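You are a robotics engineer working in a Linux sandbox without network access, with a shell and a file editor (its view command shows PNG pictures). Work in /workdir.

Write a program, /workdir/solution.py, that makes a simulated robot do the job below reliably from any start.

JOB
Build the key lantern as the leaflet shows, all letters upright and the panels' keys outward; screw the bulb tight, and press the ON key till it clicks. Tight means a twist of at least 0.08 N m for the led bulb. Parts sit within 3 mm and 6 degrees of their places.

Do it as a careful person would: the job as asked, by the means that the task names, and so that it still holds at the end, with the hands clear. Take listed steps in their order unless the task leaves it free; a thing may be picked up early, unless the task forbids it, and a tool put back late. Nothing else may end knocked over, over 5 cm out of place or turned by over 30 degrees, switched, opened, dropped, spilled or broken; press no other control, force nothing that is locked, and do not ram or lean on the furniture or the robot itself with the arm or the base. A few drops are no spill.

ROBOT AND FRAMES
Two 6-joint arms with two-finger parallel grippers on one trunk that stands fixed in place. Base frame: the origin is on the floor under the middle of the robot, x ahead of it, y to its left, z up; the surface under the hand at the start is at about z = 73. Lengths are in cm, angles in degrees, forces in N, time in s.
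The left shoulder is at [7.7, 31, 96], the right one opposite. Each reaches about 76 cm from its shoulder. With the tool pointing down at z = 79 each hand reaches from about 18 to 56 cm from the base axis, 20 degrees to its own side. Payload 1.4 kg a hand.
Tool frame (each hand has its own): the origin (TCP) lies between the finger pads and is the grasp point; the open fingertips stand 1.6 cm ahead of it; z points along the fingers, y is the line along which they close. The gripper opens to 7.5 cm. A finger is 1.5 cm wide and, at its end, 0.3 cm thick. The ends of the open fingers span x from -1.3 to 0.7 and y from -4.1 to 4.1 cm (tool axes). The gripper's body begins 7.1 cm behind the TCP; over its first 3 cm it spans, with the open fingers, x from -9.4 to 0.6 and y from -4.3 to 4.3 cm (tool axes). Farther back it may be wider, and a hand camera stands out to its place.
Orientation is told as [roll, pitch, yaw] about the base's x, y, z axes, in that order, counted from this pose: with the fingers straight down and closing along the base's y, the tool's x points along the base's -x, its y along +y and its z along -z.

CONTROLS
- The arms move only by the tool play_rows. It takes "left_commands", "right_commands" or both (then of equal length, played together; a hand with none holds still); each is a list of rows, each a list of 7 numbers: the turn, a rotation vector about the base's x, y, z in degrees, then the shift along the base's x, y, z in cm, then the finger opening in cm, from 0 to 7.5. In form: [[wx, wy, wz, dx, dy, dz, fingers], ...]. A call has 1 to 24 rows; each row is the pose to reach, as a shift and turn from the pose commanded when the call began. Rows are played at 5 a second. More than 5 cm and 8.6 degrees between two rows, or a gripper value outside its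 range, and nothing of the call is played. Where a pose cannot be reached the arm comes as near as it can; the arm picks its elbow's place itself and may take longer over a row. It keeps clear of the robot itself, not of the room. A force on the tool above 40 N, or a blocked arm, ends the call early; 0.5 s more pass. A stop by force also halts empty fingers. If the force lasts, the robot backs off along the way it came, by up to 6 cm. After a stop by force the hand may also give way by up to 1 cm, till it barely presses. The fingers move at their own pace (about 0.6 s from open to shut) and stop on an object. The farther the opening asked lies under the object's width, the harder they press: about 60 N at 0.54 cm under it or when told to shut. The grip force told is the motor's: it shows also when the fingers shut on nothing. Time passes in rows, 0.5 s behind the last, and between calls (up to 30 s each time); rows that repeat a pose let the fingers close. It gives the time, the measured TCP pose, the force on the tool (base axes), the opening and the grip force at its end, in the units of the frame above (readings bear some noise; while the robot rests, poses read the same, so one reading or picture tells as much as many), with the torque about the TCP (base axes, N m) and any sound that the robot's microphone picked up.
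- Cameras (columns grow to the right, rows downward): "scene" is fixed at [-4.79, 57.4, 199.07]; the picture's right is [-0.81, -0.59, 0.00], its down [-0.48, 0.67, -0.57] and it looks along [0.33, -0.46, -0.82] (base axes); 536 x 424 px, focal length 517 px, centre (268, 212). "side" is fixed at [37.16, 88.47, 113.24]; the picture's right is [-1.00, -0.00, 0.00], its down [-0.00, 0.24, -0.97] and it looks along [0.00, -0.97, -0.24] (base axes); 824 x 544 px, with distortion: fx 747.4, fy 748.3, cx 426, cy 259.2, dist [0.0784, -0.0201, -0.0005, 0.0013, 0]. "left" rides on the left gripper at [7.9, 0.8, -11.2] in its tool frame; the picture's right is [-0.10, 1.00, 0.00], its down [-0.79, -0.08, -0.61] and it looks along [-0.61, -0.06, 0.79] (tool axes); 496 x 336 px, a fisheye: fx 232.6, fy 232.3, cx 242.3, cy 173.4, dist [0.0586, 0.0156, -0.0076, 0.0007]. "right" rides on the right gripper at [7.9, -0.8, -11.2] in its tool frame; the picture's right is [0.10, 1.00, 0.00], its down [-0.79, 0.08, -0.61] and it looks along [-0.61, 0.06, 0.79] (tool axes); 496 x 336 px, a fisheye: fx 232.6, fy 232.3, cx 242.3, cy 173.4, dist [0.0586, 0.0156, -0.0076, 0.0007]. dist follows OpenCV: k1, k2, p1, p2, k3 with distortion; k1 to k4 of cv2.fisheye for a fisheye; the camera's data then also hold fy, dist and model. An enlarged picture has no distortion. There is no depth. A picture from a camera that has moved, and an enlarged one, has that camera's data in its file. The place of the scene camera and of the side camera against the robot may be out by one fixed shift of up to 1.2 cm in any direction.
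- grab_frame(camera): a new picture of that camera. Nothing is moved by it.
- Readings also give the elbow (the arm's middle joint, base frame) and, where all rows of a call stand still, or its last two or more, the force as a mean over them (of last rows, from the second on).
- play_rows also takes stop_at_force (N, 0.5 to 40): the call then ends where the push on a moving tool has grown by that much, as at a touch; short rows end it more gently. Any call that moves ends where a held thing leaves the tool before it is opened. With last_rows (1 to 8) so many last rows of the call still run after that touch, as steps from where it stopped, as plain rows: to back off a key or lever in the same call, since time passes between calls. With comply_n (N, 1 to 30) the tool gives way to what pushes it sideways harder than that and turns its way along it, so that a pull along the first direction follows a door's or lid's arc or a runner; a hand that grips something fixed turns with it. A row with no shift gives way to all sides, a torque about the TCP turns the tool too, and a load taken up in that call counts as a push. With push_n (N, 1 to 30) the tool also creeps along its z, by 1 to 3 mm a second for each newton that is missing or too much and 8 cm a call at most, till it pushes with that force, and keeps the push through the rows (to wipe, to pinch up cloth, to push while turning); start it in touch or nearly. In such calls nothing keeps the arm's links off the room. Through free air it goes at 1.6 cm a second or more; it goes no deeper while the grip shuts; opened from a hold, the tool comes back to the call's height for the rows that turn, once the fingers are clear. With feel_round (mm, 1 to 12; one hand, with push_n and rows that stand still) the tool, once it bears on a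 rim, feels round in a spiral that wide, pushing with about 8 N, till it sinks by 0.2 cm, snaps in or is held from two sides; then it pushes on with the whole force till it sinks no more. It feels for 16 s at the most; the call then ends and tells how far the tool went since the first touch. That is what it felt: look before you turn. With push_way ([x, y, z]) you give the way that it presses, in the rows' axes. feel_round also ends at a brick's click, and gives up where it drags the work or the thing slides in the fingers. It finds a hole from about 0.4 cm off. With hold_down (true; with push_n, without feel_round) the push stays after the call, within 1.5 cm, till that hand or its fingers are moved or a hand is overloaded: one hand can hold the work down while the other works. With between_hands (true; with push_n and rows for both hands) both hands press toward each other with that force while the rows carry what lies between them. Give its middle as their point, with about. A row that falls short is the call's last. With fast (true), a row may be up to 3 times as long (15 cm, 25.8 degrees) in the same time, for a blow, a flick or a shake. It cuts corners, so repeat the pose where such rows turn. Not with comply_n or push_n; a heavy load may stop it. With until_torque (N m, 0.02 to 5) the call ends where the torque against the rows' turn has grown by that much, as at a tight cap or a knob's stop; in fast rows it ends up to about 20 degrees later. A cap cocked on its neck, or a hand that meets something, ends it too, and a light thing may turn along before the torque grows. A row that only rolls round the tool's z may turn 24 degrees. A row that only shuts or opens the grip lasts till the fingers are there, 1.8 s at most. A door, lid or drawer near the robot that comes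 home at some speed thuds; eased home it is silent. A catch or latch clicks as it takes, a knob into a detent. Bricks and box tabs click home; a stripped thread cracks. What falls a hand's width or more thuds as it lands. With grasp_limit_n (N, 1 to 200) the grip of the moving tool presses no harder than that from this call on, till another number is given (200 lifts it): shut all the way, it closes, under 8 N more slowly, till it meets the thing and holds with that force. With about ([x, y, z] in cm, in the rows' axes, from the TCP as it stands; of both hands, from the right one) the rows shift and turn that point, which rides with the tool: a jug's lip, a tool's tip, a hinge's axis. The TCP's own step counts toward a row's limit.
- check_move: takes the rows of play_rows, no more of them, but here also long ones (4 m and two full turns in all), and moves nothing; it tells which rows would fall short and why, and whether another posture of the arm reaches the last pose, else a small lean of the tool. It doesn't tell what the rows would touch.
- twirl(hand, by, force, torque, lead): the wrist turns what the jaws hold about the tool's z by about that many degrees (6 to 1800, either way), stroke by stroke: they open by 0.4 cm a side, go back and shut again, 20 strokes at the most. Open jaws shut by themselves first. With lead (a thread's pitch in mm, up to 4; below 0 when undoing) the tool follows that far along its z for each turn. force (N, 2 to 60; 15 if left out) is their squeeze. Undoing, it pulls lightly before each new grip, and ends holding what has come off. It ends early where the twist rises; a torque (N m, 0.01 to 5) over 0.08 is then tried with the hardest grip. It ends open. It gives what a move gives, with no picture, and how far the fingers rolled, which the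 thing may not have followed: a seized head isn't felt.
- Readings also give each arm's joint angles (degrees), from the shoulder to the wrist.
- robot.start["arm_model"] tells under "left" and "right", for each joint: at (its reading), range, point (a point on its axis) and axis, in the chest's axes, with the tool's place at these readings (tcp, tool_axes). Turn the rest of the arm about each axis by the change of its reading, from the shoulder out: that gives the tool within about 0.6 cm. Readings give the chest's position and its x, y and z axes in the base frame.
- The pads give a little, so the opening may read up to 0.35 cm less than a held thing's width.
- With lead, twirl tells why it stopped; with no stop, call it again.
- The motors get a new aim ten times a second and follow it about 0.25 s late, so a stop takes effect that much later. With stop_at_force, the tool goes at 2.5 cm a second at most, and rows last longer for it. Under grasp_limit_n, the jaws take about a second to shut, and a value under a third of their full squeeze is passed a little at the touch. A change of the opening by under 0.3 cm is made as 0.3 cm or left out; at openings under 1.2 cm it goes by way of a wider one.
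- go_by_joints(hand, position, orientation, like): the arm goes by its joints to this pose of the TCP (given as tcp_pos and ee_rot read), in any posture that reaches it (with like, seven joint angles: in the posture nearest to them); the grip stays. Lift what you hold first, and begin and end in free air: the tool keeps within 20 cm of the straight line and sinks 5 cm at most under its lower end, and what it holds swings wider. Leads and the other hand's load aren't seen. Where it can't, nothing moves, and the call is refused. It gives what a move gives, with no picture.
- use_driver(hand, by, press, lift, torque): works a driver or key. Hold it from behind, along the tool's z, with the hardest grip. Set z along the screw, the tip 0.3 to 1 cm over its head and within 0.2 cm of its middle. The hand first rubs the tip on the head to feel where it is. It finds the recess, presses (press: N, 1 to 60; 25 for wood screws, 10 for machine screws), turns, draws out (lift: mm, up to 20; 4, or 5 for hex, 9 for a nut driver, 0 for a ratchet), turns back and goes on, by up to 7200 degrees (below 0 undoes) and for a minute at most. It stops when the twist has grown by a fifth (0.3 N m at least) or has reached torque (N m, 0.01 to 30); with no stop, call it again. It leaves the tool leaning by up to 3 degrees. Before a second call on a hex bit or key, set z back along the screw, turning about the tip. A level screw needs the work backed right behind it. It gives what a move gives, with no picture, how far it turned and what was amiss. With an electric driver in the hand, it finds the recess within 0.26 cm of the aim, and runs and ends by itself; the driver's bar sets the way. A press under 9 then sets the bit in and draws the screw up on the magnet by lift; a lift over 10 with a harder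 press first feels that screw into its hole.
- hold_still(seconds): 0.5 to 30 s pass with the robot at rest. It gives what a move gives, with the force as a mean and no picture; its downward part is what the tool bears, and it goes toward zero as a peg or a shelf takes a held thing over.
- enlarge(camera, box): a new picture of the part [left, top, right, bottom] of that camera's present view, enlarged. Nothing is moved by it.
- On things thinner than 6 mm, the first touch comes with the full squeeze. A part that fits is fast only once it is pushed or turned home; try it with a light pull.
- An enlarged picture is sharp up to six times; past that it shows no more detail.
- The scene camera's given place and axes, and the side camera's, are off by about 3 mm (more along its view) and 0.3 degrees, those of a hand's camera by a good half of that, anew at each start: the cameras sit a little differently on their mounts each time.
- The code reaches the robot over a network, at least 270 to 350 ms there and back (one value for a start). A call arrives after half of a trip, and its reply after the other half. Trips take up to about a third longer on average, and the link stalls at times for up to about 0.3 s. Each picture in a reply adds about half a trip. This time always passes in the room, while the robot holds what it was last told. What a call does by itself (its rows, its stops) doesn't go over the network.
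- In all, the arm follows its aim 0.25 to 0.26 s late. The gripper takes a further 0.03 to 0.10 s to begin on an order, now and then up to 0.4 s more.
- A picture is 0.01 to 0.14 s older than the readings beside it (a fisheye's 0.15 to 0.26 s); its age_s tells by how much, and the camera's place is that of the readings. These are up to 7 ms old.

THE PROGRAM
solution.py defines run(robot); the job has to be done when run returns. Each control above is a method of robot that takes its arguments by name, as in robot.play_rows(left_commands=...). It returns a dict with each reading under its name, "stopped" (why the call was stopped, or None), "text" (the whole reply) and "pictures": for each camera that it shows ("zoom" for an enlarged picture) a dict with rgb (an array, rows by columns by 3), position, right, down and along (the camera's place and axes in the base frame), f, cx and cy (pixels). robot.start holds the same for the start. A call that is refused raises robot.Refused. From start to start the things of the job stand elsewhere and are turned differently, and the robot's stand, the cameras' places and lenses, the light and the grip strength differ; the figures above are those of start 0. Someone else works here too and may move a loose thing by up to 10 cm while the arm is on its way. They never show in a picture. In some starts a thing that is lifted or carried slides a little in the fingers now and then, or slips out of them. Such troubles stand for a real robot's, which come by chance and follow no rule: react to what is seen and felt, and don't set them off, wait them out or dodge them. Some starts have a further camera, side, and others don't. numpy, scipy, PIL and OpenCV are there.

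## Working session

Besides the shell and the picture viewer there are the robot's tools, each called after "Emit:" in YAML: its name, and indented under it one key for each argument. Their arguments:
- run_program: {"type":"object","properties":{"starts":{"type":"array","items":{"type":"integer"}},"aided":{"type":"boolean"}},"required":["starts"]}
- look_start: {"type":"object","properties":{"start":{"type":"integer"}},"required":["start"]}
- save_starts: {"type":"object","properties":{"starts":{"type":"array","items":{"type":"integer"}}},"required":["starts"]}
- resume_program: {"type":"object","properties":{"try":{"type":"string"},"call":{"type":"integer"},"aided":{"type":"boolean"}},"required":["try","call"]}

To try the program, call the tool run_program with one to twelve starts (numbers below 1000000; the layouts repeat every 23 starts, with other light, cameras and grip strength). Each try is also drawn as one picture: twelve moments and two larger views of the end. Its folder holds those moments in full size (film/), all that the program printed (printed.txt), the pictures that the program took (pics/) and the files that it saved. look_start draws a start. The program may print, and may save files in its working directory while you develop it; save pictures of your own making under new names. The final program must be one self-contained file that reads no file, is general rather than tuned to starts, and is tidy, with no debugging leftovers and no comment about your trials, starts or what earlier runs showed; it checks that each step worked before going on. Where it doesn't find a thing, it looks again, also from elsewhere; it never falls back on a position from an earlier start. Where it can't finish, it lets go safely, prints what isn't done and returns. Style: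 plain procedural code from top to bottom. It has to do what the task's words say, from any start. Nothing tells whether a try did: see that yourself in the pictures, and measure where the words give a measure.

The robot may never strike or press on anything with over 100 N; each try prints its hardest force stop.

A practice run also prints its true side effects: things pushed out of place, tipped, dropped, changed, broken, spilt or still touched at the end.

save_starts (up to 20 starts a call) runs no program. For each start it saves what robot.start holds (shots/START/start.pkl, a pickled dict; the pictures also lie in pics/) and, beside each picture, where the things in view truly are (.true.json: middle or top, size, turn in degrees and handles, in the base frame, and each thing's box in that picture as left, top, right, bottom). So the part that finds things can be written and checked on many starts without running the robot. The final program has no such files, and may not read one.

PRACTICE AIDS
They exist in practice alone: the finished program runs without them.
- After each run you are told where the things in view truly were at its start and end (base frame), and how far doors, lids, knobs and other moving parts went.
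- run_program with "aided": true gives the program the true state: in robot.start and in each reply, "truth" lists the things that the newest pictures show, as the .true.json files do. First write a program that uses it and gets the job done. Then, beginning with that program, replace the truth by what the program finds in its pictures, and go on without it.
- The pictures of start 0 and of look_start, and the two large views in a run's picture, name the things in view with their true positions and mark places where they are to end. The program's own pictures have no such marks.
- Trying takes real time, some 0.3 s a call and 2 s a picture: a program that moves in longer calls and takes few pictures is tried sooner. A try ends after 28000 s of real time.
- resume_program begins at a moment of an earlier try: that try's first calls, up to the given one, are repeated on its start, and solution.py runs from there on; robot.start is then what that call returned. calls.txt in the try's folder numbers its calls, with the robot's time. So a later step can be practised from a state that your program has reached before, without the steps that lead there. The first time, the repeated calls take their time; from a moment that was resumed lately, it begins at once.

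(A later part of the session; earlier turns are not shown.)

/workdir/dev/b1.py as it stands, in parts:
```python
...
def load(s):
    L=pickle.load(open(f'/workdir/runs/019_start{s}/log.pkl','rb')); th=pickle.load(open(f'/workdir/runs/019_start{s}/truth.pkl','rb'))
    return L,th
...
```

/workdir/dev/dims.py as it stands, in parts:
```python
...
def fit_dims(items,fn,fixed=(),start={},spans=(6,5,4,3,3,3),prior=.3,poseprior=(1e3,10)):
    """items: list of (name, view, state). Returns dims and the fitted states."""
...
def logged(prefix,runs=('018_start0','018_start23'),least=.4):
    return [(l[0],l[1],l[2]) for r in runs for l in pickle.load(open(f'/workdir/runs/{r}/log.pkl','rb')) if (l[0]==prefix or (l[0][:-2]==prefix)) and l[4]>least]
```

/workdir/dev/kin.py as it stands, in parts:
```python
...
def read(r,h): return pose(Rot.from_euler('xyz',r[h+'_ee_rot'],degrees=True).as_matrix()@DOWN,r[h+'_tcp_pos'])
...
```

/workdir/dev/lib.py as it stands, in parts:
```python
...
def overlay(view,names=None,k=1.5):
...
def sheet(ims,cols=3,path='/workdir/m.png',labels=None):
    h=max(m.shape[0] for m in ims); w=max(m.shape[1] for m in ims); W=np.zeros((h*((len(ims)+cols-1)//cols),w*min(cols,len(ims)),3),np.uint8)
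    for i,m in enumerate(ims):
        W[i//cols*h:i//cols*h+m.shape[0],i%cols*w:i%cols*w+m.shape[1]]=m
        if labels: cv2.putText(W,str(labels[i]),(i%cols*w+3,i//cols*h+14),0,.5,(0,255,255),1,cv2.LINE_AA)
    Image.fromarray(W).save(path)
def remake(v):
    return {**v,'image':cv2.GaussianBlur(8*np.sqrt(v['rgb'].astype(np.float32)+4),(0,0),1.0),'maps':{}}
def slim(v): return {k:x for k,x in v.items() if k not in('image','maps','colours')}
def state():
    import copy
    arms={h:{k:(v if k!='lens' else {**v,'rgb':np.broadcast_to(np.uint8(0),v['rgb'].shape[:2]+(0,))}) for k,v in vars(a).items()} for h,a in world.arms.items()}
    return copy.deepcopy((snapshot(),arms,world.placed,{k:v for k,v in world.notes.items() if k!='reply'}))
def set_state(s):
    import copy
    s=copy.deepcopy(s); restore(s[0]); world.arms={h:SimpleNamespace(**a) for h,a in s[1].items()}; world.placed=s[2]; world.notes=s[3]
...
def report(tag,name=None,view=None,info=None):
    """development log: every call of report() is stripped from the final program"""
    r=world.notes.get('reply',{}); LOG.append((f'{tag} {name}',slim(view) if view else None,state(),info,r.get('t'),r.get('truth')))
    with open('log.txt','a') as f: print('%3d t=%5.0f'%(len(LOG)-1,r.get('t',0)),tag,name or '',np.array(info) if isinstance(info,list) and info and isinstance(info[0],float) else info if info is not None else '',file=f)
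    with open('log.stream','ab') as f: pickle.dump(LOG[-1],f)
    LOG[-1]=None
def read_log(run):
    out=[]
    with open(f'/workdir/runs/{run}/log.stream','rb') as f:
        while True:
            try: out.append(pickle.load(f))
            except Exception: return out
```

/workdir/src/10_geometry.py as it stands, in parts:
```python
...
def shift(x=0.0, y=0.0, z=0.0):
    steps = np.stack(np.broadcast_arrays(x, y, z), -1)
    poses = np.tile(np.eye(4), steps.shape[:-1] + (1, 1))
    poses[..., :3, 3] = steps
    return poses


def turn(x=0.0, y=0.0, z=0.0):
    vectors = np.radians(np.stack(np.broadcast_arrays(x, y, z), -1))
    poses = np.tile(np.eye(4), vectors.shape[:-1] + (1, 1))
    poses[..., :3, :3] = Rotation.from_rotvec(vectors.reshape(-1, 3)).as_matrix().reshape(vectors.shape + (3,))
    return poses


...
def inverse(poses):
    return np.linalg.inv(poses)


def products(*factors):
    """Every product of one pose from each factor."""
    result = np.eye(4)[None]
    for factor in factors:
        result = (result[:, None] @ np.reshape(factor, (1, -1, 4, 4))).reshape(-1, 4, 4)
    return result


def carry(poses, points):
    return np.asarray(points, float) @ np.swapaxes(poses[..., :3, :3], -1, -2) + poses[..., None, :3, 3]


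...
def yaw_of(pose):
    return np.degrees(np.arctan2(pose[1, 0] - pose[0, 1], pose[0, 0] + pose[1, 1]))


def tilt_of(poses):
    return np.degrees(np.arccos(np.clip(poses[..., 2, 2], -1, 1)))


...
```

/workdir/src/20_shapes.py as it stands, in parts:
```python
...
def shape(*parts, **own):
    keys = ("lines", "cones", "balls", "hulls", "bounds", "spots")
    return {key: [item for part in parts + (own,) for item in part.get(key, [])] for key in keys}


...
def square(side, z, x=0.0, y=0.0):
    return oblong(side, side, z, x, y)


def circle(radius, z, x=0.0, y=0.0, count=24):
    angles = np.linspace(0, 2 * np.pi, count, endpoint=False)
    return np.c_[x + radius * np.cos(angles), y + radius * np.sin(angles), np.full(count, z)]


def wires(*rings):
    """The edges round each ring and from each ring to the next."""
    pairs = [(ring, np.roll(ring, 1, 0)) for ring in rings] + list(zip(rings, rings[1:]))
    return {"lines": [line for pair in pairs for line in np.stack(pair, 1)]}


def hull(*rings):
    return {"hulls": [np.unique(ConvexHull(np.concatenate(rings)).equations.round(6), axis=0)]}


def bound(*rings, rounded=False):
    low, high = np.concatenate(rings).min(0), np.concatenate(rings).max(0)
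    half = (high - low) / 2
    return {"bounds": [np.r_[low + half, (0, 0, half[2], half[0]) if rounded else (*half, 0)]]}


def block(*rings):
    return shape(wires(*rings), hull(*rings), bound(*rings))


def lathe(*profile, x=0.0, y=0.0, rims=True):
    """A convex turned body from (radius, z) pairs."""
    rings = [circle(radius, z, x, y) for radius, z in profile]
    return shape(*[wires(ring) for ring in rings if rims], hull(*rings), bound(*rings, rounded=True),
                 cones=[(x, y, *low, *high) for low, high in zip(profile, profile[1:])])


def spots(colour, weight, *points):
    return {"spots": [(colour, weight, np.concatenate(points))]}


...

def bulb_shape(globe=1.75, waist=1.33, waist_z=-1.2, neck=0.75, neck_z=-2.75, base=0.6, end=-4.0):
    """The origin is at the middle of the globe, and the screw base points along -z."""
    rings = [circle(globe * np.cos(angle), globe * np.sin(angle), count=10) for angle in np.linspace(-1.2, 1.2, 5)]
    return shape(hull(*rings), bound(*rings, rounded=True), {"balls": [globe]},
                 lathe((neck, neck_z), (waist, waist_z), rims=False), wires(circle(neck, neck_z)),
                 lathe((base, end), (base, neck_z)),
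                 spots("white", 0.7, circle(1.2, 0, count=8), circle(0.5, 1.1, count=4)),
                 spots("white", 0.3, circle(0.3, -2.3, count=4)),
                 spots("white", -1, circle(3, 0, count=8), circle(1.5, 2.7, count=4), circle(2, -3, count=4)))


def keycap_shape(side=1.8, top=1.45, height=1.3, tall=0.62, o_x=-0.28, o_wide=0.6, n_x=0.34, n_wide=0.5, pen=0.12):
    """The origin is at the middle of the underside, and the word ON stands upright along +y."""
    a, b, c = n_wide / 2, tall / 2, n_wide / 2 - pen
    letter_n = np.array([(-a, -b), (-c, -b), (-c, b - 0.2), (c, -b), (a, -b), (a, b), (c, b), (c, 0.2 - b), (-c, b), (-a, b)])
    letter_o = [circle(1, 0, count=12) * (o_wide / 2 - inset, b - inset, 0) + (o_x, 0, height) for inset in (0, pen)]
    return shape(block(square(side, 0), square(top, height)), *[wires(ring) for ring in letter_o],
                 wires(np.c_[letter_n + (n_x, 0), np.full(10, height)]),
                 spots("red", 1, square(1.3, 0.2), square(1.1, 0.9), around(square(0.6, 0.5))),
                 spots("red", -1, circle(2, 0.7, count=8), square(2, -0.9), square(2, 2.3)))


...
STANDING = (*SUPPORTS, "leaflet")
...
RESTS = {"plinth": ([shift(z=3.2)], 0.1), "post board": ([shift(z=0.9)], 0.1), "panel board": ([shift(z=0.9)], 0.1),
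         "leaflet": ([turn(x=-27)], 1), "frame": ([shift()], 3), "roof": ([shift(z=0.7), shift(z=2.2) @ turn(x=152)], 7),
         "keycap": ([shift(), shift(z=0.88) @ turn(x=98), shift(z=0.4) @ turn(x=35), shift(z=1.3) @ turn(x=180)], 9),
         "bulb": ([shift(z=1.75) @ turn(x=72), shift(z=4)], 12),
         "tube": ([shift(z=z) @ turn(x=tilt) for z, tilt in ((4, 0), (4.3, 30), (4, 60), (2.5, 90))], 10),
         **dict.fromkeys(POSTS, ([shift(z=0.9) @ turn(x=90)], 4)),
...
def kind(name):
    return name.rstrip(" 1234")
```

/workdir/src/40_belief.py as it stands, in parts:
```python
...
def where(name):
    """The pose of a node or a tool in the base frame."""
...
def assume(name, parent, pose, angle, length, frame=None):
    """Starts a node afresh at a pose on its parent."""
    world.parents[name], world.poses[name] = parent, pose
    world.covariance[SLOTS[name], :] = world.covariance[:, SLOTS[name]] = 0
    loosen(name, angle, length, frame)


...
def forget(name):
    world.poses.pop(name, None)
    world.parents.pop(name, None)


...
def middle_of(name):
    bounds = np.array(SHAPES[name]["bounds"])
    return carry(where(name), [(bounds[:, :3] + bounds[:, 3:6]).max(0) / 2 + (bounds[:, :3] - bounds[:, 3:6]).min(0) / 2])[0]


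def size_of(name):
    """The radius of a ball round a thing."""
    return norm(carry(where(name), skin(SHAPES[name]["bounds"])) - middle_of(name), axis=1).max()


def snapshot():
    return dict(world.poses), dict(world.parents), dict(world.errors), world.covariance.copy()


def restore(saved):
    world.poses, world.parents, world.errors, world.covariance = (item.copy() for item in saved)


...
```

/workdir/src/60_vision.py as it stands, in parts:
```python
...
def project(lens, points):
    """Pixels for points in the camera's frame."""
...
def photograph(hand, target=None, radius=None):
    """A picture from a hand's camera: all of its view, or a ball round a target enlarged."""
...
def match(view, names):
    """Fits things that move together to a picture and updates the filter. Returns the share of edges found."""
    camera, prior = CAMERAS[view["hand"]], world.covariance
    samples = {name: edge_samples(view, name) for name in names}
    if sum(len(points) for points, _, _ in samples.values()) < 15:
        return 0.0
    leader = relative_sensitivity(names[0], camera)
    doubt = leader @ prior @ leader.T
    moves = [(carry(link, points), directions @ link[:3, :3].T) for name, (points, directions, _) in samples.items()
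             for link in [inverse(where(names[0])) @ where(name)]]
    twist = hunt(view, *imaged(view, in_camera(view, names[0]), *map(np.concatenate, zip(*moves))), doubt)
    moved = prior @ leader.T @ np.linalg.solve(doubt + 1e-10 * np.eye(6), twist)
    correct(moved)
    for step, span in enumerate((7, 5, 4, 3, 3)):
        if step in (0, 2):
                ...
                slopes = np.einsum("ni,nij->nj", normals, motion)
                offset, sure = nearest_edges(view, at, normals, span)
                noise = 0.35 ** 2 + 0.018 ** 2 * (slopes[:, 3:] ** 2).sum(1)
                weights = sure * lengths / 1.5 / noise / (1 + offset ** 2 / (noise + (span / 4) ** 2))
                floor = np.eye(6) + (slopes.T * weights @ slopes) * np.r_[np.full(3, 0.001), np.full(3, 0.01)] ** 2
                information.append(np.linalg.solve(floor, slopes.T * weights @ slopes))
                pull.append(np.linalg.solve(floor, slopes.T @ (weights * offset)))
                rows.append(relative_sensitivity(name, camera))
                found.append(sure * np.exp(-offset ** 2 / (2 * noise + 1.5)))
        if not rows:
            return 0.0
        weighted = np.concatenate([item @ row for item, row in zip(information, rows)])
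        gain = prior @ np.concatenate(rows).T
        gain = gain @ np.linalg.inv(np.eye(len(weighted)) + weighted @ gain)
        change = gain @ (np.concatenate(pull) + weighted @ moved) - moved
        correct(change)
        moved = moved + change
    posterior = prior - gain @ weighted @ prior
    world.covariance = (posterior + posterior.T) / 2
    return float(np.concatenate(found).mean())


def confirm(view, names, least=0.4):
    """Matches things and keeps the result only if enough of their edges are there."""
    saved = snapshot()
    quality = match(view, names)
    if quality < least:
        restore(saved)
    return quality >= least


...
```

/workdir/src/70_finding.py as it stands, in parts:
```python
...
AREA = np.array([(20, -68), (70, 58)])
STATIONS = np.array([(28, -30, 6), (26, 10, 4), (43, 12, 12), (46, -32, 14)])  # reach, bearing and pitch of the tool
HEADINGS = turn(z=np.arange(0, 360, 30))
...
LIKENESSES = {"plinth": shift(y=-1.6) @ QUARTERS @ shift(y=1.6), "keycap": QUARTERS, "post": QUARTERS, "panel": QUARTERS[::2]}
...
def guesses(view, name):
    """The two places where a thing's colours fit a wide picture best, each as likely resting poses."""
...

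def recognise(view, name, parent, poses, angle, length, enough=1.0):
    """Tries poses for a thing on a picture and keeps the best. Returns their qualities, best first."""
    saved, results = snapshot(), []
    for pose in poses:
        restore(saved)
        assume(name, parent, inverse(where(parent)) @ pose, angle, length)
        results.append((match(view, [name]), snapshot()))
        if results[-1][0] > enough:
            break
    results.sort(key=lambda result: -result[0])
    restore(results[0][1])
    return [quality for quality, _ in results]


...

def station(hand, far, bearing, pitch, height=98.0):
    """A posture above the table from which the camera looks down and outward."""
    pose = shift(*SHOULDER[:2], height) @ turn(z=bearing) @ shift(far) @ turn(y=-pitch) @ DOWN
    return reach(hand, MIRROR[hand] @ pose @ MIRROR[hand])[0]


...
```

Emit:
run_program:
  starts: [47,48,51,53,60]

```text
start 47: the program ran to its end; ended at 69 s after 41 calls; force stops 0; side effects: none; picture: runs/020_start47/film.png
truly, at the start (base frame, cm): lantern plinth middle [47.7, -7.4, 75.7], turned -85.0 degrees; frosted tube middle [54.3, 3.5, 77.1], turned 62.0 degrees; corner post middle [60.9, -29.1, 81.1], turned 96.0 degrees; corner post middle [61.4, -34.6, 81.1], turned 6.0 degrees; corner post middle [62.0, -40.2, 81.1], turned 96.0 degrees; corner post middle [62.6, -45.8, 81.1], turned -174.0 degrees; cream key panel middle [43.1, 26.1, 79.4], turned -88.0 degrees; red key panel middle [48.5, 26.3, 79.4], turned -88.0 degrees; cream key panel middle [59.2, 26.7, 79.4], turned -88.0 degrees; red key panel middle [53.9, 26.5, 79.4], turned -88.0 degrees; top frame middle [51.3, -26.9, 74.5], turned 11.0 degrees; lantern roof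 middle [41.8, -52.5, 75.4], turned 42.0 degrees; led bulb middle [34.4, 35.2, 74.4], turned -140.0 degrees; red keycap middle [36.8, -31.7, 73.7], turned 35.0 degrees; post board middle [53.0, -38.3, 74.5], turned -84.0 degrees
truly, at the end (base frame, cm): lantern plinth middle [47.7, -7.4, 75.7], turned -85.0 degrees; frosted tube middle [54.3, 3.5, 77.1], turned 62.0 degrees; corner post middle [60.9, -29.1, 81.1], turned 96.0 degrees; corner post middle [61.4, -34.6, 81.1], turned 6.0 degrees; corner post middle [62.0, -40.2, 81.1], turned 96.0 degrees; corner post middle [62.6, -45.8, 81.1], turned -174.0 degrees; cream key panel middle [43.1, 26.1, 79.4], turned -88.0 degrees; red key panel middle [48.5, 26.3, 79.4], turned -88.0 degrees; cream key panel middle [59.2, 26.7, 79.4], turned -88.0 degrees; red key panel middle [53.9, 26.5, 79.4], turned -88.0 degrees; top frame middle [51.3, -26.9, 74.5], turned 11.0 degrees; lantern roof middle [41.8, -52.5, 75.4], turned 42.0 degrees; led bulb middle [34.4, 35.2, 74.4], turned -140.0 degrees; red keycap middle [36.8, -31.7, 73.7], turned 35.0 degrees; post board middle [53.0, -38.3, 74.5], turned -84.0 degrees
cpu 14.878196746

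start 48: the program ran to its end; ended at 109 s after 66 calls; force stops 0; side effects: none; picture: runs/020_start48/film.png
truly, at the start (base frame, cm): lantern plinth middle [45.6, -2.5, 75.7], turned -110.0 degrees; frosted tube middle [55.8, 22.0, 77.9], turned -18.0 degrees; corner post middle [53.5, -20.6, 81.1], turned 90.0 degrees; corner post middle [53.5, -26.2, 81.1], turned 0.0 degrees; corner post middle [53.5, -31.8, 81.1], turned 90.0 degrees; corner post middle [53.5, -37.4, 81.1], turned 180.0 degrees; cream key panel middle [36.2, 34.1, 79.4], turned -95.0 degrees; red key panel middle [41.6, 33.6, 79.4], turned -95.0 degrees; cream key panel middle [52.3, 32.6, 79.4], turned -95.0 degrees; red key panel middle [46.9, 33.1, 79.4], turned -95.0 degrees; top frame middle [40.8, -23.8, 74.5], turned -90.0 degrees; lantern roof middle [31.7, -36.9, 75.4], turned -172.0 degrees; led bulb middle [25.4, 28.4, 74.4], turned 40.0 degrees; red keycap middle [58.2, -41.2, 73.9], turned -9.0 degrees; post board middle [44.8, -29.0, 74.5], turned -90.0 degrees; panel board middle [44.5, 28.3, 74.9], turned -95.0 degrees
truly, at the end (base frame, cm): lantern plinth middle [45.6, -2.5, 75.7], turned -110.0 degrees; frosted tube middle [55.8, 22.0, 77.9], turned -18.0 degrees; corner post middle [53.5, -20.6, 81.1], turned 90.0 degrees; corner post middle [53.5, -26.2, 81.1], turned 0.0 degrees; corner post middle [53.5, -31.8, 81.1], turned 90.0 degrees; corner post middle [53.5, -37.4, 81.1], turned 180.0 degrees; cream key panel middle [36.2, 34.1, 79.4], turned -95.0 degrees; red key panel middle [41.6, 33.6, 79.4], turned -95.0 degrees; cream key panel middle [52.3, 32.6, 79.4], turned -95.0 degrees; red key panel middle [46.9, 33.1, 79.4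], turned -95.0 degrees; top frame middle [40.8, -23.8, 74.5], turned -90.0 degrees; lantern roof middle [31.7, -36.9, 75.4], turned -172.0 degrees; led bulb middle [25.4, 28.4, 74.4], turned 40.0 degrees; red keycap middle [58.2, -41.2, 73.9], turned -9.0 degrees; panel board middle [44.5, 28.3, 74.9], turned -95.0 degrees; post board middle [44.8, -29.0, 74.5], turned -90.0 degrees
cpu 16.867075913

start 51: the program ran to its end; ended at 43 s after 29 calls; force stops 0; side effects: none; picture: runs/020_start51/film.png
truly, at the start (base frame, cm): lantern plinth middle [52.7, -10.7, 75.7], turned -149.0 degrees; frosted tube middle [64.3, 7.4, 77.2], turned 39.0 degrees; corner post middle [58.1, -34.0, 81.1], turned 86.0 degrees; corner post middle [57.6, -39.6, 81.1], turned -4.0 degrees; corner post middle [57.2, -45.2, 81.1], turned 86.0 degrees; corner post middle [56.8, -50.8, 81.1], turned 176.0 degrees; cream key panel middle [40.3, 24.4, 79.4], turned -96.0 degrees; red key panel middle [45.7, 23.8, 79.4], turned -96.0 degrees; cream key panel middle [56.4, 22.6, 79.4], turned -96.0 degrees; red key panel middle [51.1, 23.2, 79.4], turned -96.0 degrees; top frame middle [48.3, -34.9, 74.5], turned -100.0 degrees; lantern roof middle [38.3, -52.0, 75.5], turned -32.0 degrees; led bulb middle [35.6, 5.2, 74.4], turned -68.0 degrees; red keycap middle [50.1, -52.0, 74.6], turned 7.0 degrees; post board middle [48.7, -41.7, 74.5], turned -94.0 degrees; panel board middle [48.5, 18.4, 74.9], turned -96.0 degrees
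truly, at the end (base frame, cm): lantern plinth middle [52.7, -10.7, 75.7], turned -149.0 degrees; frosted tube middle [64.3, 7.4, 77.2], turned 39.0 degrees; corner post middle [58.1, -34.0, 81.1], turned 86.0 degrees; corner post middle [57.6, -39.6, 81.1], turned -4.0 degrees; corner post middle [57.2, -45.2, 81.1], turned 86.0 degrees; corner post middle [56.8, -50.8, 81.1], turned 176.0 degrees; cream key panel middle [40.3, 24.4, 79.4], turned -96.0 degrees; red key panel middle [45.7, 23.8, 79.4], turned -96.0 degrees; cream key panel middle [56.4, 22.6, 79.4], turned -96.0 degrees; red key panel middle [51.1, 23.2, 79.4], turned -96.0 degrees; top frame middle [48.3, -34.9, 74.5], turned -100.0 degrees; lantern roof middle [38.3, -52.0, 75.5], turned -32.0 degrees; led bulb middle [35.6, 5.2, 74.4], turned -68.0 degrees; red keycap middle [50.1, -52.0, 74.6], turned 7.0 degrees; panel board middle [48.5, 18.4, 74.9], turned -96.0 degrees; lantern leaflet middle [79.8, -8.2, 86.3], turned -79.0 degrees
cpu 5.372271638

start 53: the program ran to its end; ended at 43 s after 28 calls; force stops 0; side effects: none; picture: runs/020_start53/film.png
truly, at the start (base frame, cm): lantern plinth middle [48.8, -5.9, 75.7], turned -76.0 degrees; frosted tube middle [47.6, 17.8, 77.9], turned -85.0 degrees; corner post middle [54.3, -23.7, 81.1], turned 85.0 degrees; corner post middle [53.8, -29.3, 81.1], turned -5.0 degrees; corner post middle [53.3, -34.8, 81.1], turned 85.0 degrees; corner post middle [52.8, -40.4, 81.1], turned 175.0 degrees; cream key panel middle [39.3, 36.6, 79.4], turned -100.0 degrees; red key panel middle [44.6, 35.7, 79.4], turned -100.0 degrees; cream key panel middle [55.3, 33.8, 79.4], turned -100.0 degrees; red key panel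 middle [50.0, 34.8, 79.4], turned -100.0 degrees; top frame middle [41.4, -28.8, 74.5], turned 88.0 degrees; lantern roof middle [37.1, -42.1, 75.5], turned -35.0 degrees; led bulb middle [60.1, 16.7, 74.4], turned -86.0 degrees; red keycap middle [58.4, -22.4, 74.2], turned -54.0 degrees; post board middle [44.9, -31.3, 74.5], turned -95.0 degrees; panel board middle [47.1, 30.2, 74.9], turned -100.0 degrees
truly, at the end (base frame, cm): lantern plinth middle [48.8, -5.9, 75.7], turned -76.0 degrees; frosted tube middle [47.6, 17.8, 77.9], turned -85.0 degrees; corner post middle [54.3, -23.7, 81.1], turned 85.0 degrees; corner post middle [53.8, -29.3, 81.1], turned -5.0 degrees; corner post middle [53.3, -34.8, 81.1], turned 85.0 degrees; corner post middle [52.8, -40.4, 81.1], turned 175.0 degrees; cream key panel middle [39.3, 36.6, 79.4], turned -100.0 degrees; red key panel middle [44.6, 35.7, 79.4], turned -100.0 degrees; cream key panel middle [55.3, 33.8, 79.4], turned -100.0 degrees; red key panel middle [50.0, 34.8, 79.4], turned -100.0 degrees; top frame middle [41.4, -28.8, 74.5], turned 88.0 degrees; lantern roof middle [37.1, -42.1, 75.5], turned -35.0 degrees; led bulb middle [60.1, 16.7, 74.4], turned -86.0 degrees; red keycap middle [58.4, -22.4, 74.2], turned -54.0 degrees; panel board middle [47.1, 30.2, 74.9], turned -100.0 degrees; lantern leaflet middle [74.7, -11.2, 86.3], turned -83.0 degrees
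cpu 6.0349414480000005

start 60: the program ran to its end; ended at 48 s after 31 calls; force stops 0; side effects: none; picture: runs/020_start60/film.png
truly, at the start (base frame, cm): lantern plinth middle [48.7, -2.9, 75.7], turned 13.0 degrees; frosted tube middle [43.3, 17.3, 77.9], turned 105.0 degrees; corner post middle [53.5, -20.6, 81.1], turned 90.0 degrees; corner post middle [53.5, -26.2, 81.1], turned 0.0 degrees; corner post middle [53.5, -31.8, 81.1], turned 90.0 degrees; corner post middle [53.5, -37.4, 81.1], turned 180.0 degrees; cream key panel middle [35.8, 29.1, 79.4], turned -91.0 degrees; red key panel middle [41.2, 29.0, 79.4], turned -91.0 degrees; cream key panel middle [51.9, 28.7, 79.4], turned -91.0 degrees; red key panel middle [46.5, 28.8, 79.4], turned -91.0 degrees; top frame middle [35.2, -26.5, 74.5], turned 47.0 degrees; lantern roof middle [34.0, -42.8, 75.3], turned 91.0 degrees; led bulb middle [31.6, 18.0, 75.0], turned -161.0 degrees; red keycap middle [59.3, -20.5, 73.9], turned 96.0 degrees; post board middle [44.8, -29.0, 74.5], turned -90.0 degrees; panel board middle [44.4, 23.9, 74.9], turned -91.0 degrees
truly, at the end (base frame, cm): lantern plinth middle [48.7, -2.9, 75.7], turned 13.0 degrees; frosted tube middle [43.3, 17.3, 77.9], turned 105.0 degrees; corner post middle [53.5, -20.6, 81.1], turned 90.0 degrees; corner post middle [53.5, -26.2, 81.1], turned 0.0 degrees; corner post middle [53.5, -31.8, 81.1], turned 90.0 degrees; corner post middle [53.5, -37.4, 81.1], turned 180.0 degrees; cream key panel middle [35.8, 29.1, 79.4], turned -91.0 degrees; red key panel middle [41.2, 29.0, 79.4], turned -91.0 degrees; cream key panel middle [51.9, 28.7, 79.4], turned -91.0 degrees; red key panel middle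 [46.5, 28.8, 79.4], turned -91.0 degrees; top frame middle [35.2, -26.5, 74.5], turned 47.0 degrees; lantern roof middle [34.0, -42.8, 75.3], turned 91.0 degrees; led bulb middle [31.6, 18.0, 75.0], turned -161.0 degrees; red keycap middle [59.3, -20.5, 73.9], turned 96.0 degrees; panel board middle [44.4, 23.9, 74.9], turned -91.0 degrees; lantern leaflet middle [74.4, 6.5, 86.3], turned -76.0 degrees
cpu 5.91051416
```

```bash
cd /workdir/runs && for s in 47 48 51 53 60; do echo == $s; cut -c1-600 020_start$s/log.txt | sed 's/  */ /g' | tr '\n' ';'; echo; done
```

```text
== 47
 0 t= 10 search plinth [0.84 0.41 0.36 0.34]; 1 t= 10 search leaflet [0.99]; 2 t= 10 search roof [0.53]; 3 t= 10 search keycap [0.81 0.8 0.8 0.76]; 4 t= 10 search tube [0.47]; 5 t= 10 search bulb [0.32]; 6 t= 10 search bulb [0.41]; 7 t= 21 search tube [0.56]; 8 t= 21 search tube [0.2]; 9 t= 21 search bulb [0.22]; 10 t= 21 search bulb [0.23]; 11 t= 31 search panel board [0.67]; 12 t= 31 search tube [0.8]; 13 t= 42 search bulb [0.78]; 14 t= 53 search post board [0.66]; 15 t= 53 search frame [0.77]; 16 t= 67 search roof [0.76]; 17 t= 67 done {'plinth': ([46.6, -8.1, 75.8], -86, 0), 'post board': ([51.2, -39.2, 74.5], -84, 0), 'panel board': ([51.5, 20.7, 75.0], -89, 1), 'keycap': ([35.3, -32.3, 73.9], 42, 108), 'bulb': ([32.9, 35.0, 74.9], 27, 70), 'tube': ([53.4, 2.6, 77.2], -6, 60), 'frame': ([49.9, -28.1, 74.3], 100, 1), 'roof': ([39.9, -53.1, 75.8], -139, 14), 'leaflet': ([79.4, -7.0, 85.1], -90, 30)};
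== 48
 0 t= 7 search plinth [0.79 0.63 0.57 0.29]; 1 t= 7 search post board [0.61]; 2 t= 7 search leaflet [0.]; 3 t= 7 search frame [0.81]; 4 t= 7 search roof [0.71]; 5 t= 14 search leaflet [0.93]; 6 t= 14 search keycap [0.88 0.88 0.88 0.88]; 7 t= 22 search panel board [0.68]; 8 t= 22 search tube [1.]; 9 t= 22 search bulb [0.42]; 10 t= 36 search bulb [0.]; 11 t= 36 search bulb [0.13]; 12 t= 41 search bulb [0.]; 13 t= 41 search bulb [0.29]; 14 t= 47 search bulb [0.17]; 15 t= 47 search bulb [0.08]; 16 t= 79 search bulb [0.59]; 17 t= 83 search bulb [0.32]; 18 t= 88 search bulb [0.2]; 19 t= 88 search bulb [0.21]; 20 t= 108 search bulb [0.74]; 21 t= 108 done {'plinth': ([44.6, -2.3, 75.8], -110, 0), 'post board': ([43.7, -28.9, 74.5], -90, 0), 'panel board': ([43.4, 28.6, 75.0], -95, 0), 'keycap': ([57.4, -41.0, 73.9], 83, 91), 'bulb': ([24.1, 28.8, 74.7], -73, 46), 'tube': ([54.7, 22.2, 77.9], -119, 1), 'frame': ([40.0, -23.7, 74.3], 0, 0), 'roof': ([30.8, -36.8, 75.6], 98, 11), 'leaflet': ([72.6, 5.7, 85.6], -81, 28)};
== 51
 0 t= 8 search plinth [0.84 0.59 0.54 0.38]; 1 t= 8 search post board [0.69]; 2 t= 8 search panel board [0.54]; 3 t= 8 search leaflet [0.]; 4 t= 8 search frame [0.81]; 5 t= 8 search bulb [0.99]; 6 t= 14 search leaflet [0.81]; 7 t= 14 search roof [0.73]; 8 t= 19 search keycap [0.87 0.86 0.86 0.85]; 9 t= 23 search panel board [0.8]; 10 t= 23 search tube [0.62]; 11 t= 43 done {'plinth': ([51.5, -10.1, 75.7], -148, 0), 'post board': ([47.6, -41.2, 74.6], -94, 0), 'panel board': ([47.1, 19.1, 75.0], -96, 0), 'keycap': ([49.4, -51.6, 74.7], -180, 114), 'bulb': ([34.0, 6.0, 74.6], -59, 72), 'tube': ([62.4, 7.6, 77.9], 75, 53), 'frame': ([47.3, -34.4, 74.6], -9, 1), 'roof': ([37.5, -51.6, 76.0], 59, 1), 'leaflet': ([77.8, -7.8, 85.3], -76, 29)};
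== 53
 0 t= 7 search plinth [0.83 0.59 0.48 0.39]; 1 t= 7 search post board [0.63]; 2 t= 7 search leaflet [0.98]; 3 t= 7 search frame [0.81]; 4 t= 7 search roof [0.71]; 5 t= 16 search keycap [0.66 0.63 0.56 0.42]; 6 t= 22 search panel board [0.64]; 7 t= 22 search tube [0.89]; 8 t= 22 search bulb [0.77]; 9 t= 42 done {'plinth': ([48.3, -6.1, 75.8], -76, 0), 'post board': ([44.1, -31.5, 74.6], -95, 0), 'panel board': ([46.6, 30.2, 75.1], -100, 1), 'keycap': ([57.5, -23.1, 73.8], 31, 97), 'bulb': ([58.9, 17.2, 74.7], -35, 68), 'tube': ([47.0, 17.5, 78.2], -110, 1), 'frame': ([40.9, -29.1, 74.4], 88, 0), 'roof': ([36.5, -42.4, 75.8], -35, 0), 'leaflet': ([73.4, -11.6, 85.3], -85, 28)};
== 60
 0 t= 7 search plinth [0.85 0.63 0.63 0.56]; 1 t= 7 search post board [0.6]; 2 t= 7 search panel board [0.38]; 3 t= 7 search panel board [0.77]; 4 t= 7 search leaflet [0.]; 5 t= 7 search frame [0.81]; 6 t= 14 search post board [0.59]; 7 t= 14 search roof [0.7]; 8 t= 20 search post board [0.74]; 9 t= 20 search leaflet [0.91]; 10 t= 25 search keycap [0.85 0.85 0.85 0.84]; 11 t= 25 search tube [0.97]; 12 t= 25 search bulb [0.75]; 13 t= 47 done {'plinth': ([49.2, -1.1, 75.8], 16, 0), 'post board': ([46.4, -27.4, 74.6], -87, 0), 'panel board': ([43.7, 25.5, 75.0], -89, 0), 'keycap': ([60.6, -18.3, 73.7], 100, 92), 'bulb': ([32.3, 19.4, 74.9], 76, 15), 'tube': ([42.9, 18.7, 78.1], 83, 0), 'frame': ([36.6, -25.5, 74.7], 50, 1), 'roof': ([36.1, -41.7, 75.7], 3, 12), 'leaflet': ([73.4, 9.1, 85.7], -74, 26)};
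```

```bash
cd /workdir/dev && cat > w.py <<'E'
from lib import *
# usage: w.py RUNPREFIX COLS SCALE start:idx ...
ims=[];lab=[];C={}
for a in sys.argv[4:]:
    s,ii=a.split(':'); r=f'{sys.argv[1]}_start{s}'; L=C.setdefault(r,None) or read_log(r); C[r]=L
    for i in ii.split(','):
        n,v,st=L[int(i)][:3]; set_state(st); k=float(sys.argv[3])
        ims.append(overlay(remake(v),k=k) if not os.environ.get('RAW') else cv2.resize(v['rgb'],None,fx=k,fy=k,interpolation=cv2.INTER_AREA)); lab.append(f'{s}:{i} {n}')
sheet(ims,int(sys.argv[2]),labels=lab)
E
python w.py 020 5 0.7 47:2,3,4,12,13 48:6,16,20 51:5,8,10,7 53:5 60:10,12
```

```text
(no output)
```

View /workdir/m.png

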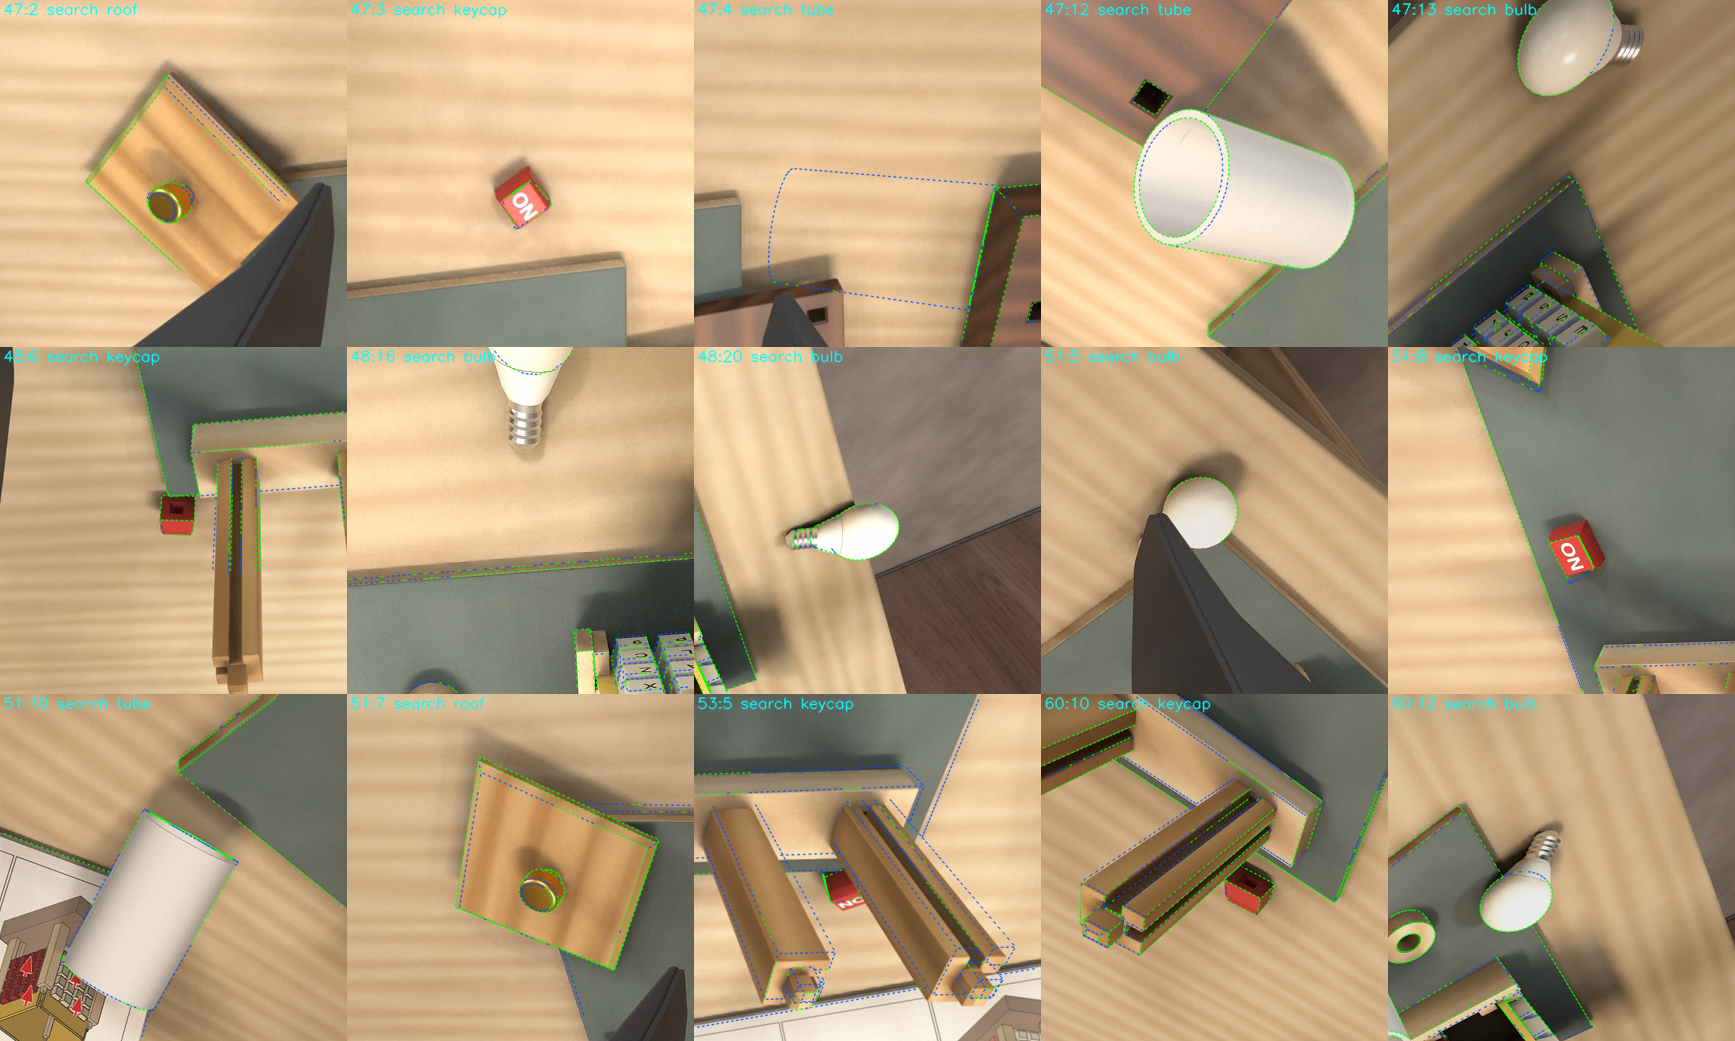

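```bash
cd /workdir/dev && python - <<'E'
from lib import *
def crop(im,x,y,w,k=None): return cv2.resize(im[y:y+w,x:x+w],(480,480),interpolation=cv2.INTER_CUBIC)
A=read_log('020_start48'); B=read_log('020_start60'); C=pickle.load(open('/workdir/runs/017_start0/log.pkl','rb'))
sheet([crop(A[16][1]['rgb'],170,0,170),crop(A[20][1]['rgb'],120,180,190),crop(A[6][1]['rgb'],215,195,90),crop(B[10][1]['rgb'],250,230,95)],4)
E
```

```text
(no output)
```

View /workdir/m.png

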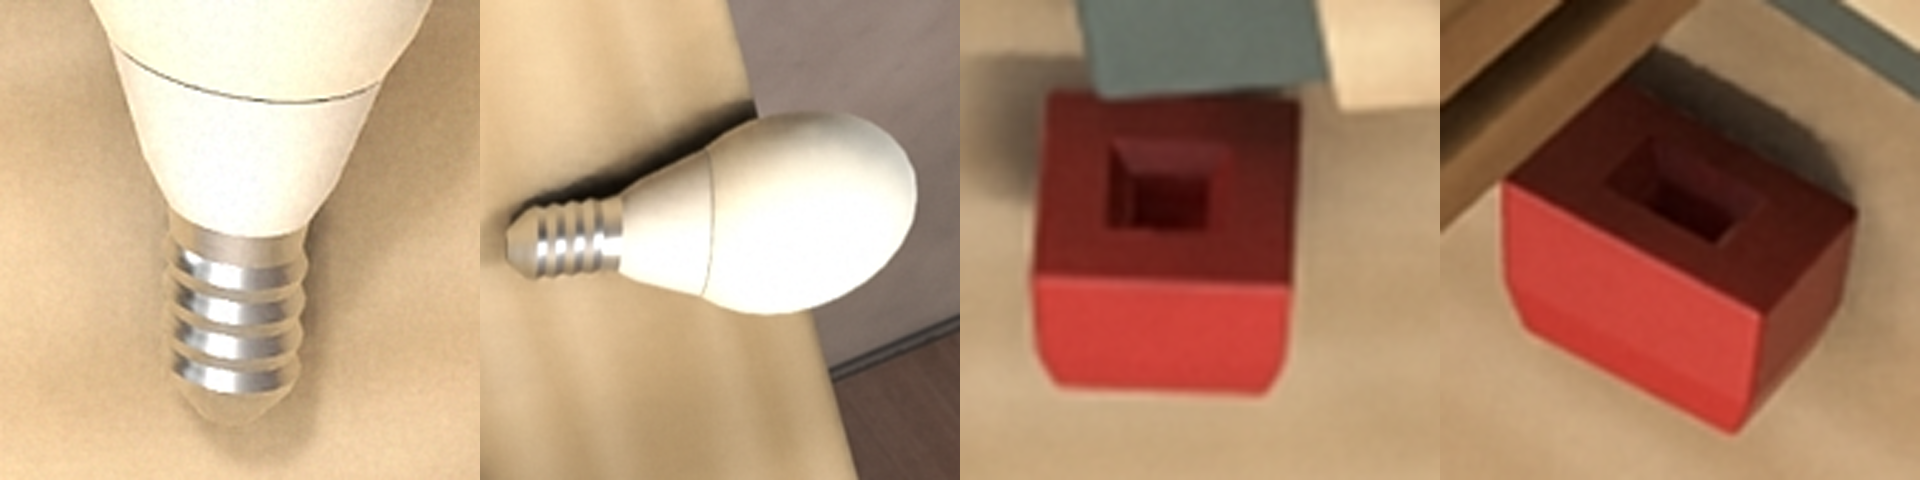

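```bash
cd /workdir && python - <<'E'
p='src/20_shapes.py'; s=open(p).read()
a=s.index('def bulb_shape'); b=s.index('                 spots("white", 0.7, circle(1.2, 0')
s=s[:a]+'''def bulb_shape(globe=1.75, waist=1.3, waist_z=-1.25, neck=0.68, neck_z=-2.55, base=0.63, base_z=-3.75, tip=0.3, end=-4.05):
    """The origin is at the middle of the globe, and the screw base points along -z."""
    rings = [circle(globe * np.cos(angle), globe * np.sin(angle), count=10) for angle in np.linspace(-1.2, 1.2, 5)]
    return shape(hull(*rings), bound(*rings, rounded=True), {"balls": [globe]},
                 lathe((neck, neck_z), (waist, waist_z), rims=False), wires(circle(neck, neck_z)),
                 lathe((tip, end), (base, base_z), (base, neck_z), rims=False), wires(circle(base, base_z)),
'''+s[b:]
s=s.replace("def keycap_shape(side=1.8, top=1.45, height=1.3, tall=0.62,","def keycap_shape(side=1.8, waist=0.85, top=1.5, height=1.35, mouth=0.84, tall=0.62,")
s=s.replace("block(square(side, 0), square(top, height)), *[wires(ring) for ring in letter_o],","block(square(side, 0), square(side, waist), square(top, height)), wires(square(mouth, 0)),\n                 *[wires(ring) for ring in letter_o],")
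s=s.replace("shift(z=0.88) @ turn(x=98), shift(z=0.4) @ turn(x=35), shift(z=1.3) @ turn(x=180)","shift(z=0.9) @ turn(x=90), shift(z=0.5) @ turn(x=35), shift(z=1.35) @ turn(x=180)")
open(p,'w').write(s)
p='src/60_vision.py'; s=open(p).read()
s=s.replace('''updates the filter. Returns the share of edges found."""''','''updates the filter.

    Returns the share of edges found, and as evidence the length of those found less that of those missed.
    """''')
s=s.replace("        return 0.0\n    leader","        return 0.0, -np.inf\n    leader").replace("            return 0.0\n        weighted","            return 0.0, -np.inf\n        weighted")
s=s.replace("found.append(sure * np.exp(-offset ** 2 / (2 * noise + 1.5)))","found.append(np.c_[sure * np.exp(-offset ** 2 / (2 * noise + 1.5)), lengths])")
s=s.replace("    return float(np.concatenate(found).mean())","    found, lengths = np.concatenate(found).T\n    return np.average(found, weights=lengths), (found - 0.45) @ lengths")
s=s.replace("quality = match(view, names)\n","quality = match(view, names)[0]\n")
open(p,'w').write(s)
p='src/70_finding.py'; s=open(p).read()
a=s.index('def recognise'); b=s.index('def station')
s=s[:a]+'''def recognise(view, name, poses, angle, length, parent=None):
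    """Tries poses for a thing on a picture and keeps the best. Returns its quality and its lead in evidence."""
    saved, results = snapshot(), []
    for pose in poses:
        restore(saved)
        assume(name, parent, inverse(where(parent)) @ pose, angle, length)
        results.append((*match(view, [name]), snapshot()))
    results.sort(key=lambda result: -result[1])
    restore(results[0][2])
    return results[0][0], results[0][1] - max([0] + [result[1] for result in results[1:]])


def identify(view, name, poses):
    """Fits the best of some rough poses, and then the best of its likenesses."""
    saved, tilt = snapshot(), RESTS[name][1]
    angle, length = ((tilt, tilt, 5), (2, 2, 0.05)) if name in STANDING else ((tilt, tilt, 11), (0.7, 0.7, 0.5))
    recognise(view, name, poses, angle, length)
    poses = where(name) @ LIKENESSES.get(kind(name), [np.eye(4)])
    restore(saved)
    quality, lead = recognise(view, name, poses, np.minimum(angle, 5), length)
    report("identify", name, view, [quality, lead])
    if quality < 0.58:
        restore(saved)
    return quality >= 0.58, lead


def search(wide, name):
    """Looks for a thing in a wide picture, and checks each likely place on an enlarged one."""
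    for poses in guesses(wide, name):
        assume(name, None, poses[0], 1, 1)
        view = wide if name == "leaflet" else photograph(wide["hand"], middle_of(name), size_of(name) + 2)
        forget(name)
        if identify(view, name, poses[0] @ LIKENESSES[name] if name == "plinth" else poses)[0]:
            return True
    return False


'''+s[b:]
s=s.replace("[(28, -30, 6), (26, 10, 4),","[(23, -30, 4), (22, 10, 4),")
open(p,'w').write(s)
E
cd dev && cat > b3.py <<'E'
from dims import *
import lib
lib.report=lambda *a:None
def resting(name):
    c=middle_of(name); own=carry(inverse(where(name)),[c]); P=products(HEADINGS,np.array(RESTS[name][0])); P[:,:3,3]=c-carry(P,own)[:,0]+P[:,:3,3]; return P
out={'bulb':[],'keycap':[]}; ims=[]
for s,ii in ((47,(3,13)),(48,(6,20)),(51,(5,8)),(53,(5,8)),(60,(10,12))):
    L=read_log(f'020_start{s}')
    for i in ii:
        n,v,st=L[i][:3]; n=n.split(' ',1)[1]; set_state(st); v=remake(v); t=time.time(); r=identify(v,n,resting(n)); 
        print(s,i,n,r,'%.1fs'%(time.time()-t),round(yaw_of(where(n))),round(tilt_of(where(n)))); out[n].append((n,slim(v),state())); im=overlay(v,[n],2); c=(project(v,carry(inverse(where(CAMERAS[v['hand']])),[middle_of(n)]))[0]*2).astype(int).clip(170,820); ims.append(im[c[1]-170:c[1]+170,c[0]-170:c[0]+170])
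sheet(ims,5)
for l in logged('keycap'): out['keycap'].append(l)
fit_dims(out['keycap'][:3]+out['keycap'][4:],keycap_shape,fixed=('side',),spans=(4,3,3,3))
fit_dims([out['bulb'][i] for i in (0,1,3,4)],bulb_shape,fixed=('globe',),spans=(5,4,3,3,3),prior=.1)
E
python b3.py
```

```text
47 3 keycap (np.True_, np.float64(1.8256324732383238)) 1.3s 32 2
47 13 bulb (np.True_, np.float64(4.356121182765835)) 0.7s -51 72
48 6 keycap (np.True_, np.float64(0.40616411756336035)) 1.3s -11 93
48 20 bulb (np.True_, np.float64(7.175734341971783)) 0.7s -114 79
51 5 bulb (np.True_, np.float64(5.038339404706893)) 0.6s -29 12
51 8 keycap (np.True_, np.float64(2.875355856958869)) 1.4s 7 1
53 5 keycap (np.True_, np.float64(1.5552139784790762)) 1.3s -54 32
53 8 bulb (np.True_, np.float64(5.339859316171562)) 0.8s -98 69
60 10 keycap (np.True_, np.float64(0.004156877644963863)) 1.6s -85 93
60 12 bulb (np.True_, np.float64(4.584957025278458)) 0.9s 115 64
keycap_shape q 0.77 waist=0.905(0.012), top=1.515(0.005), height=1.356(0.011), mouth=0.872(0.014), tall=0.654(0.008), o_x=-0.295(0.005), o_wide=0.625(0.010), n_x=0.353(0.004), n_wide=0.527(0.007), pen=0.133(0.004)
bulb_shape q 0.76 waist=1.288(0.042), waist_z=-1.245(0.091), neck=0.732(0.009), neck_z=-2.471(0.016), base=0.669(0.005), base_z=-3.730(0.017), tip=0.328(0.072), end=-4.078(0.072)
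```

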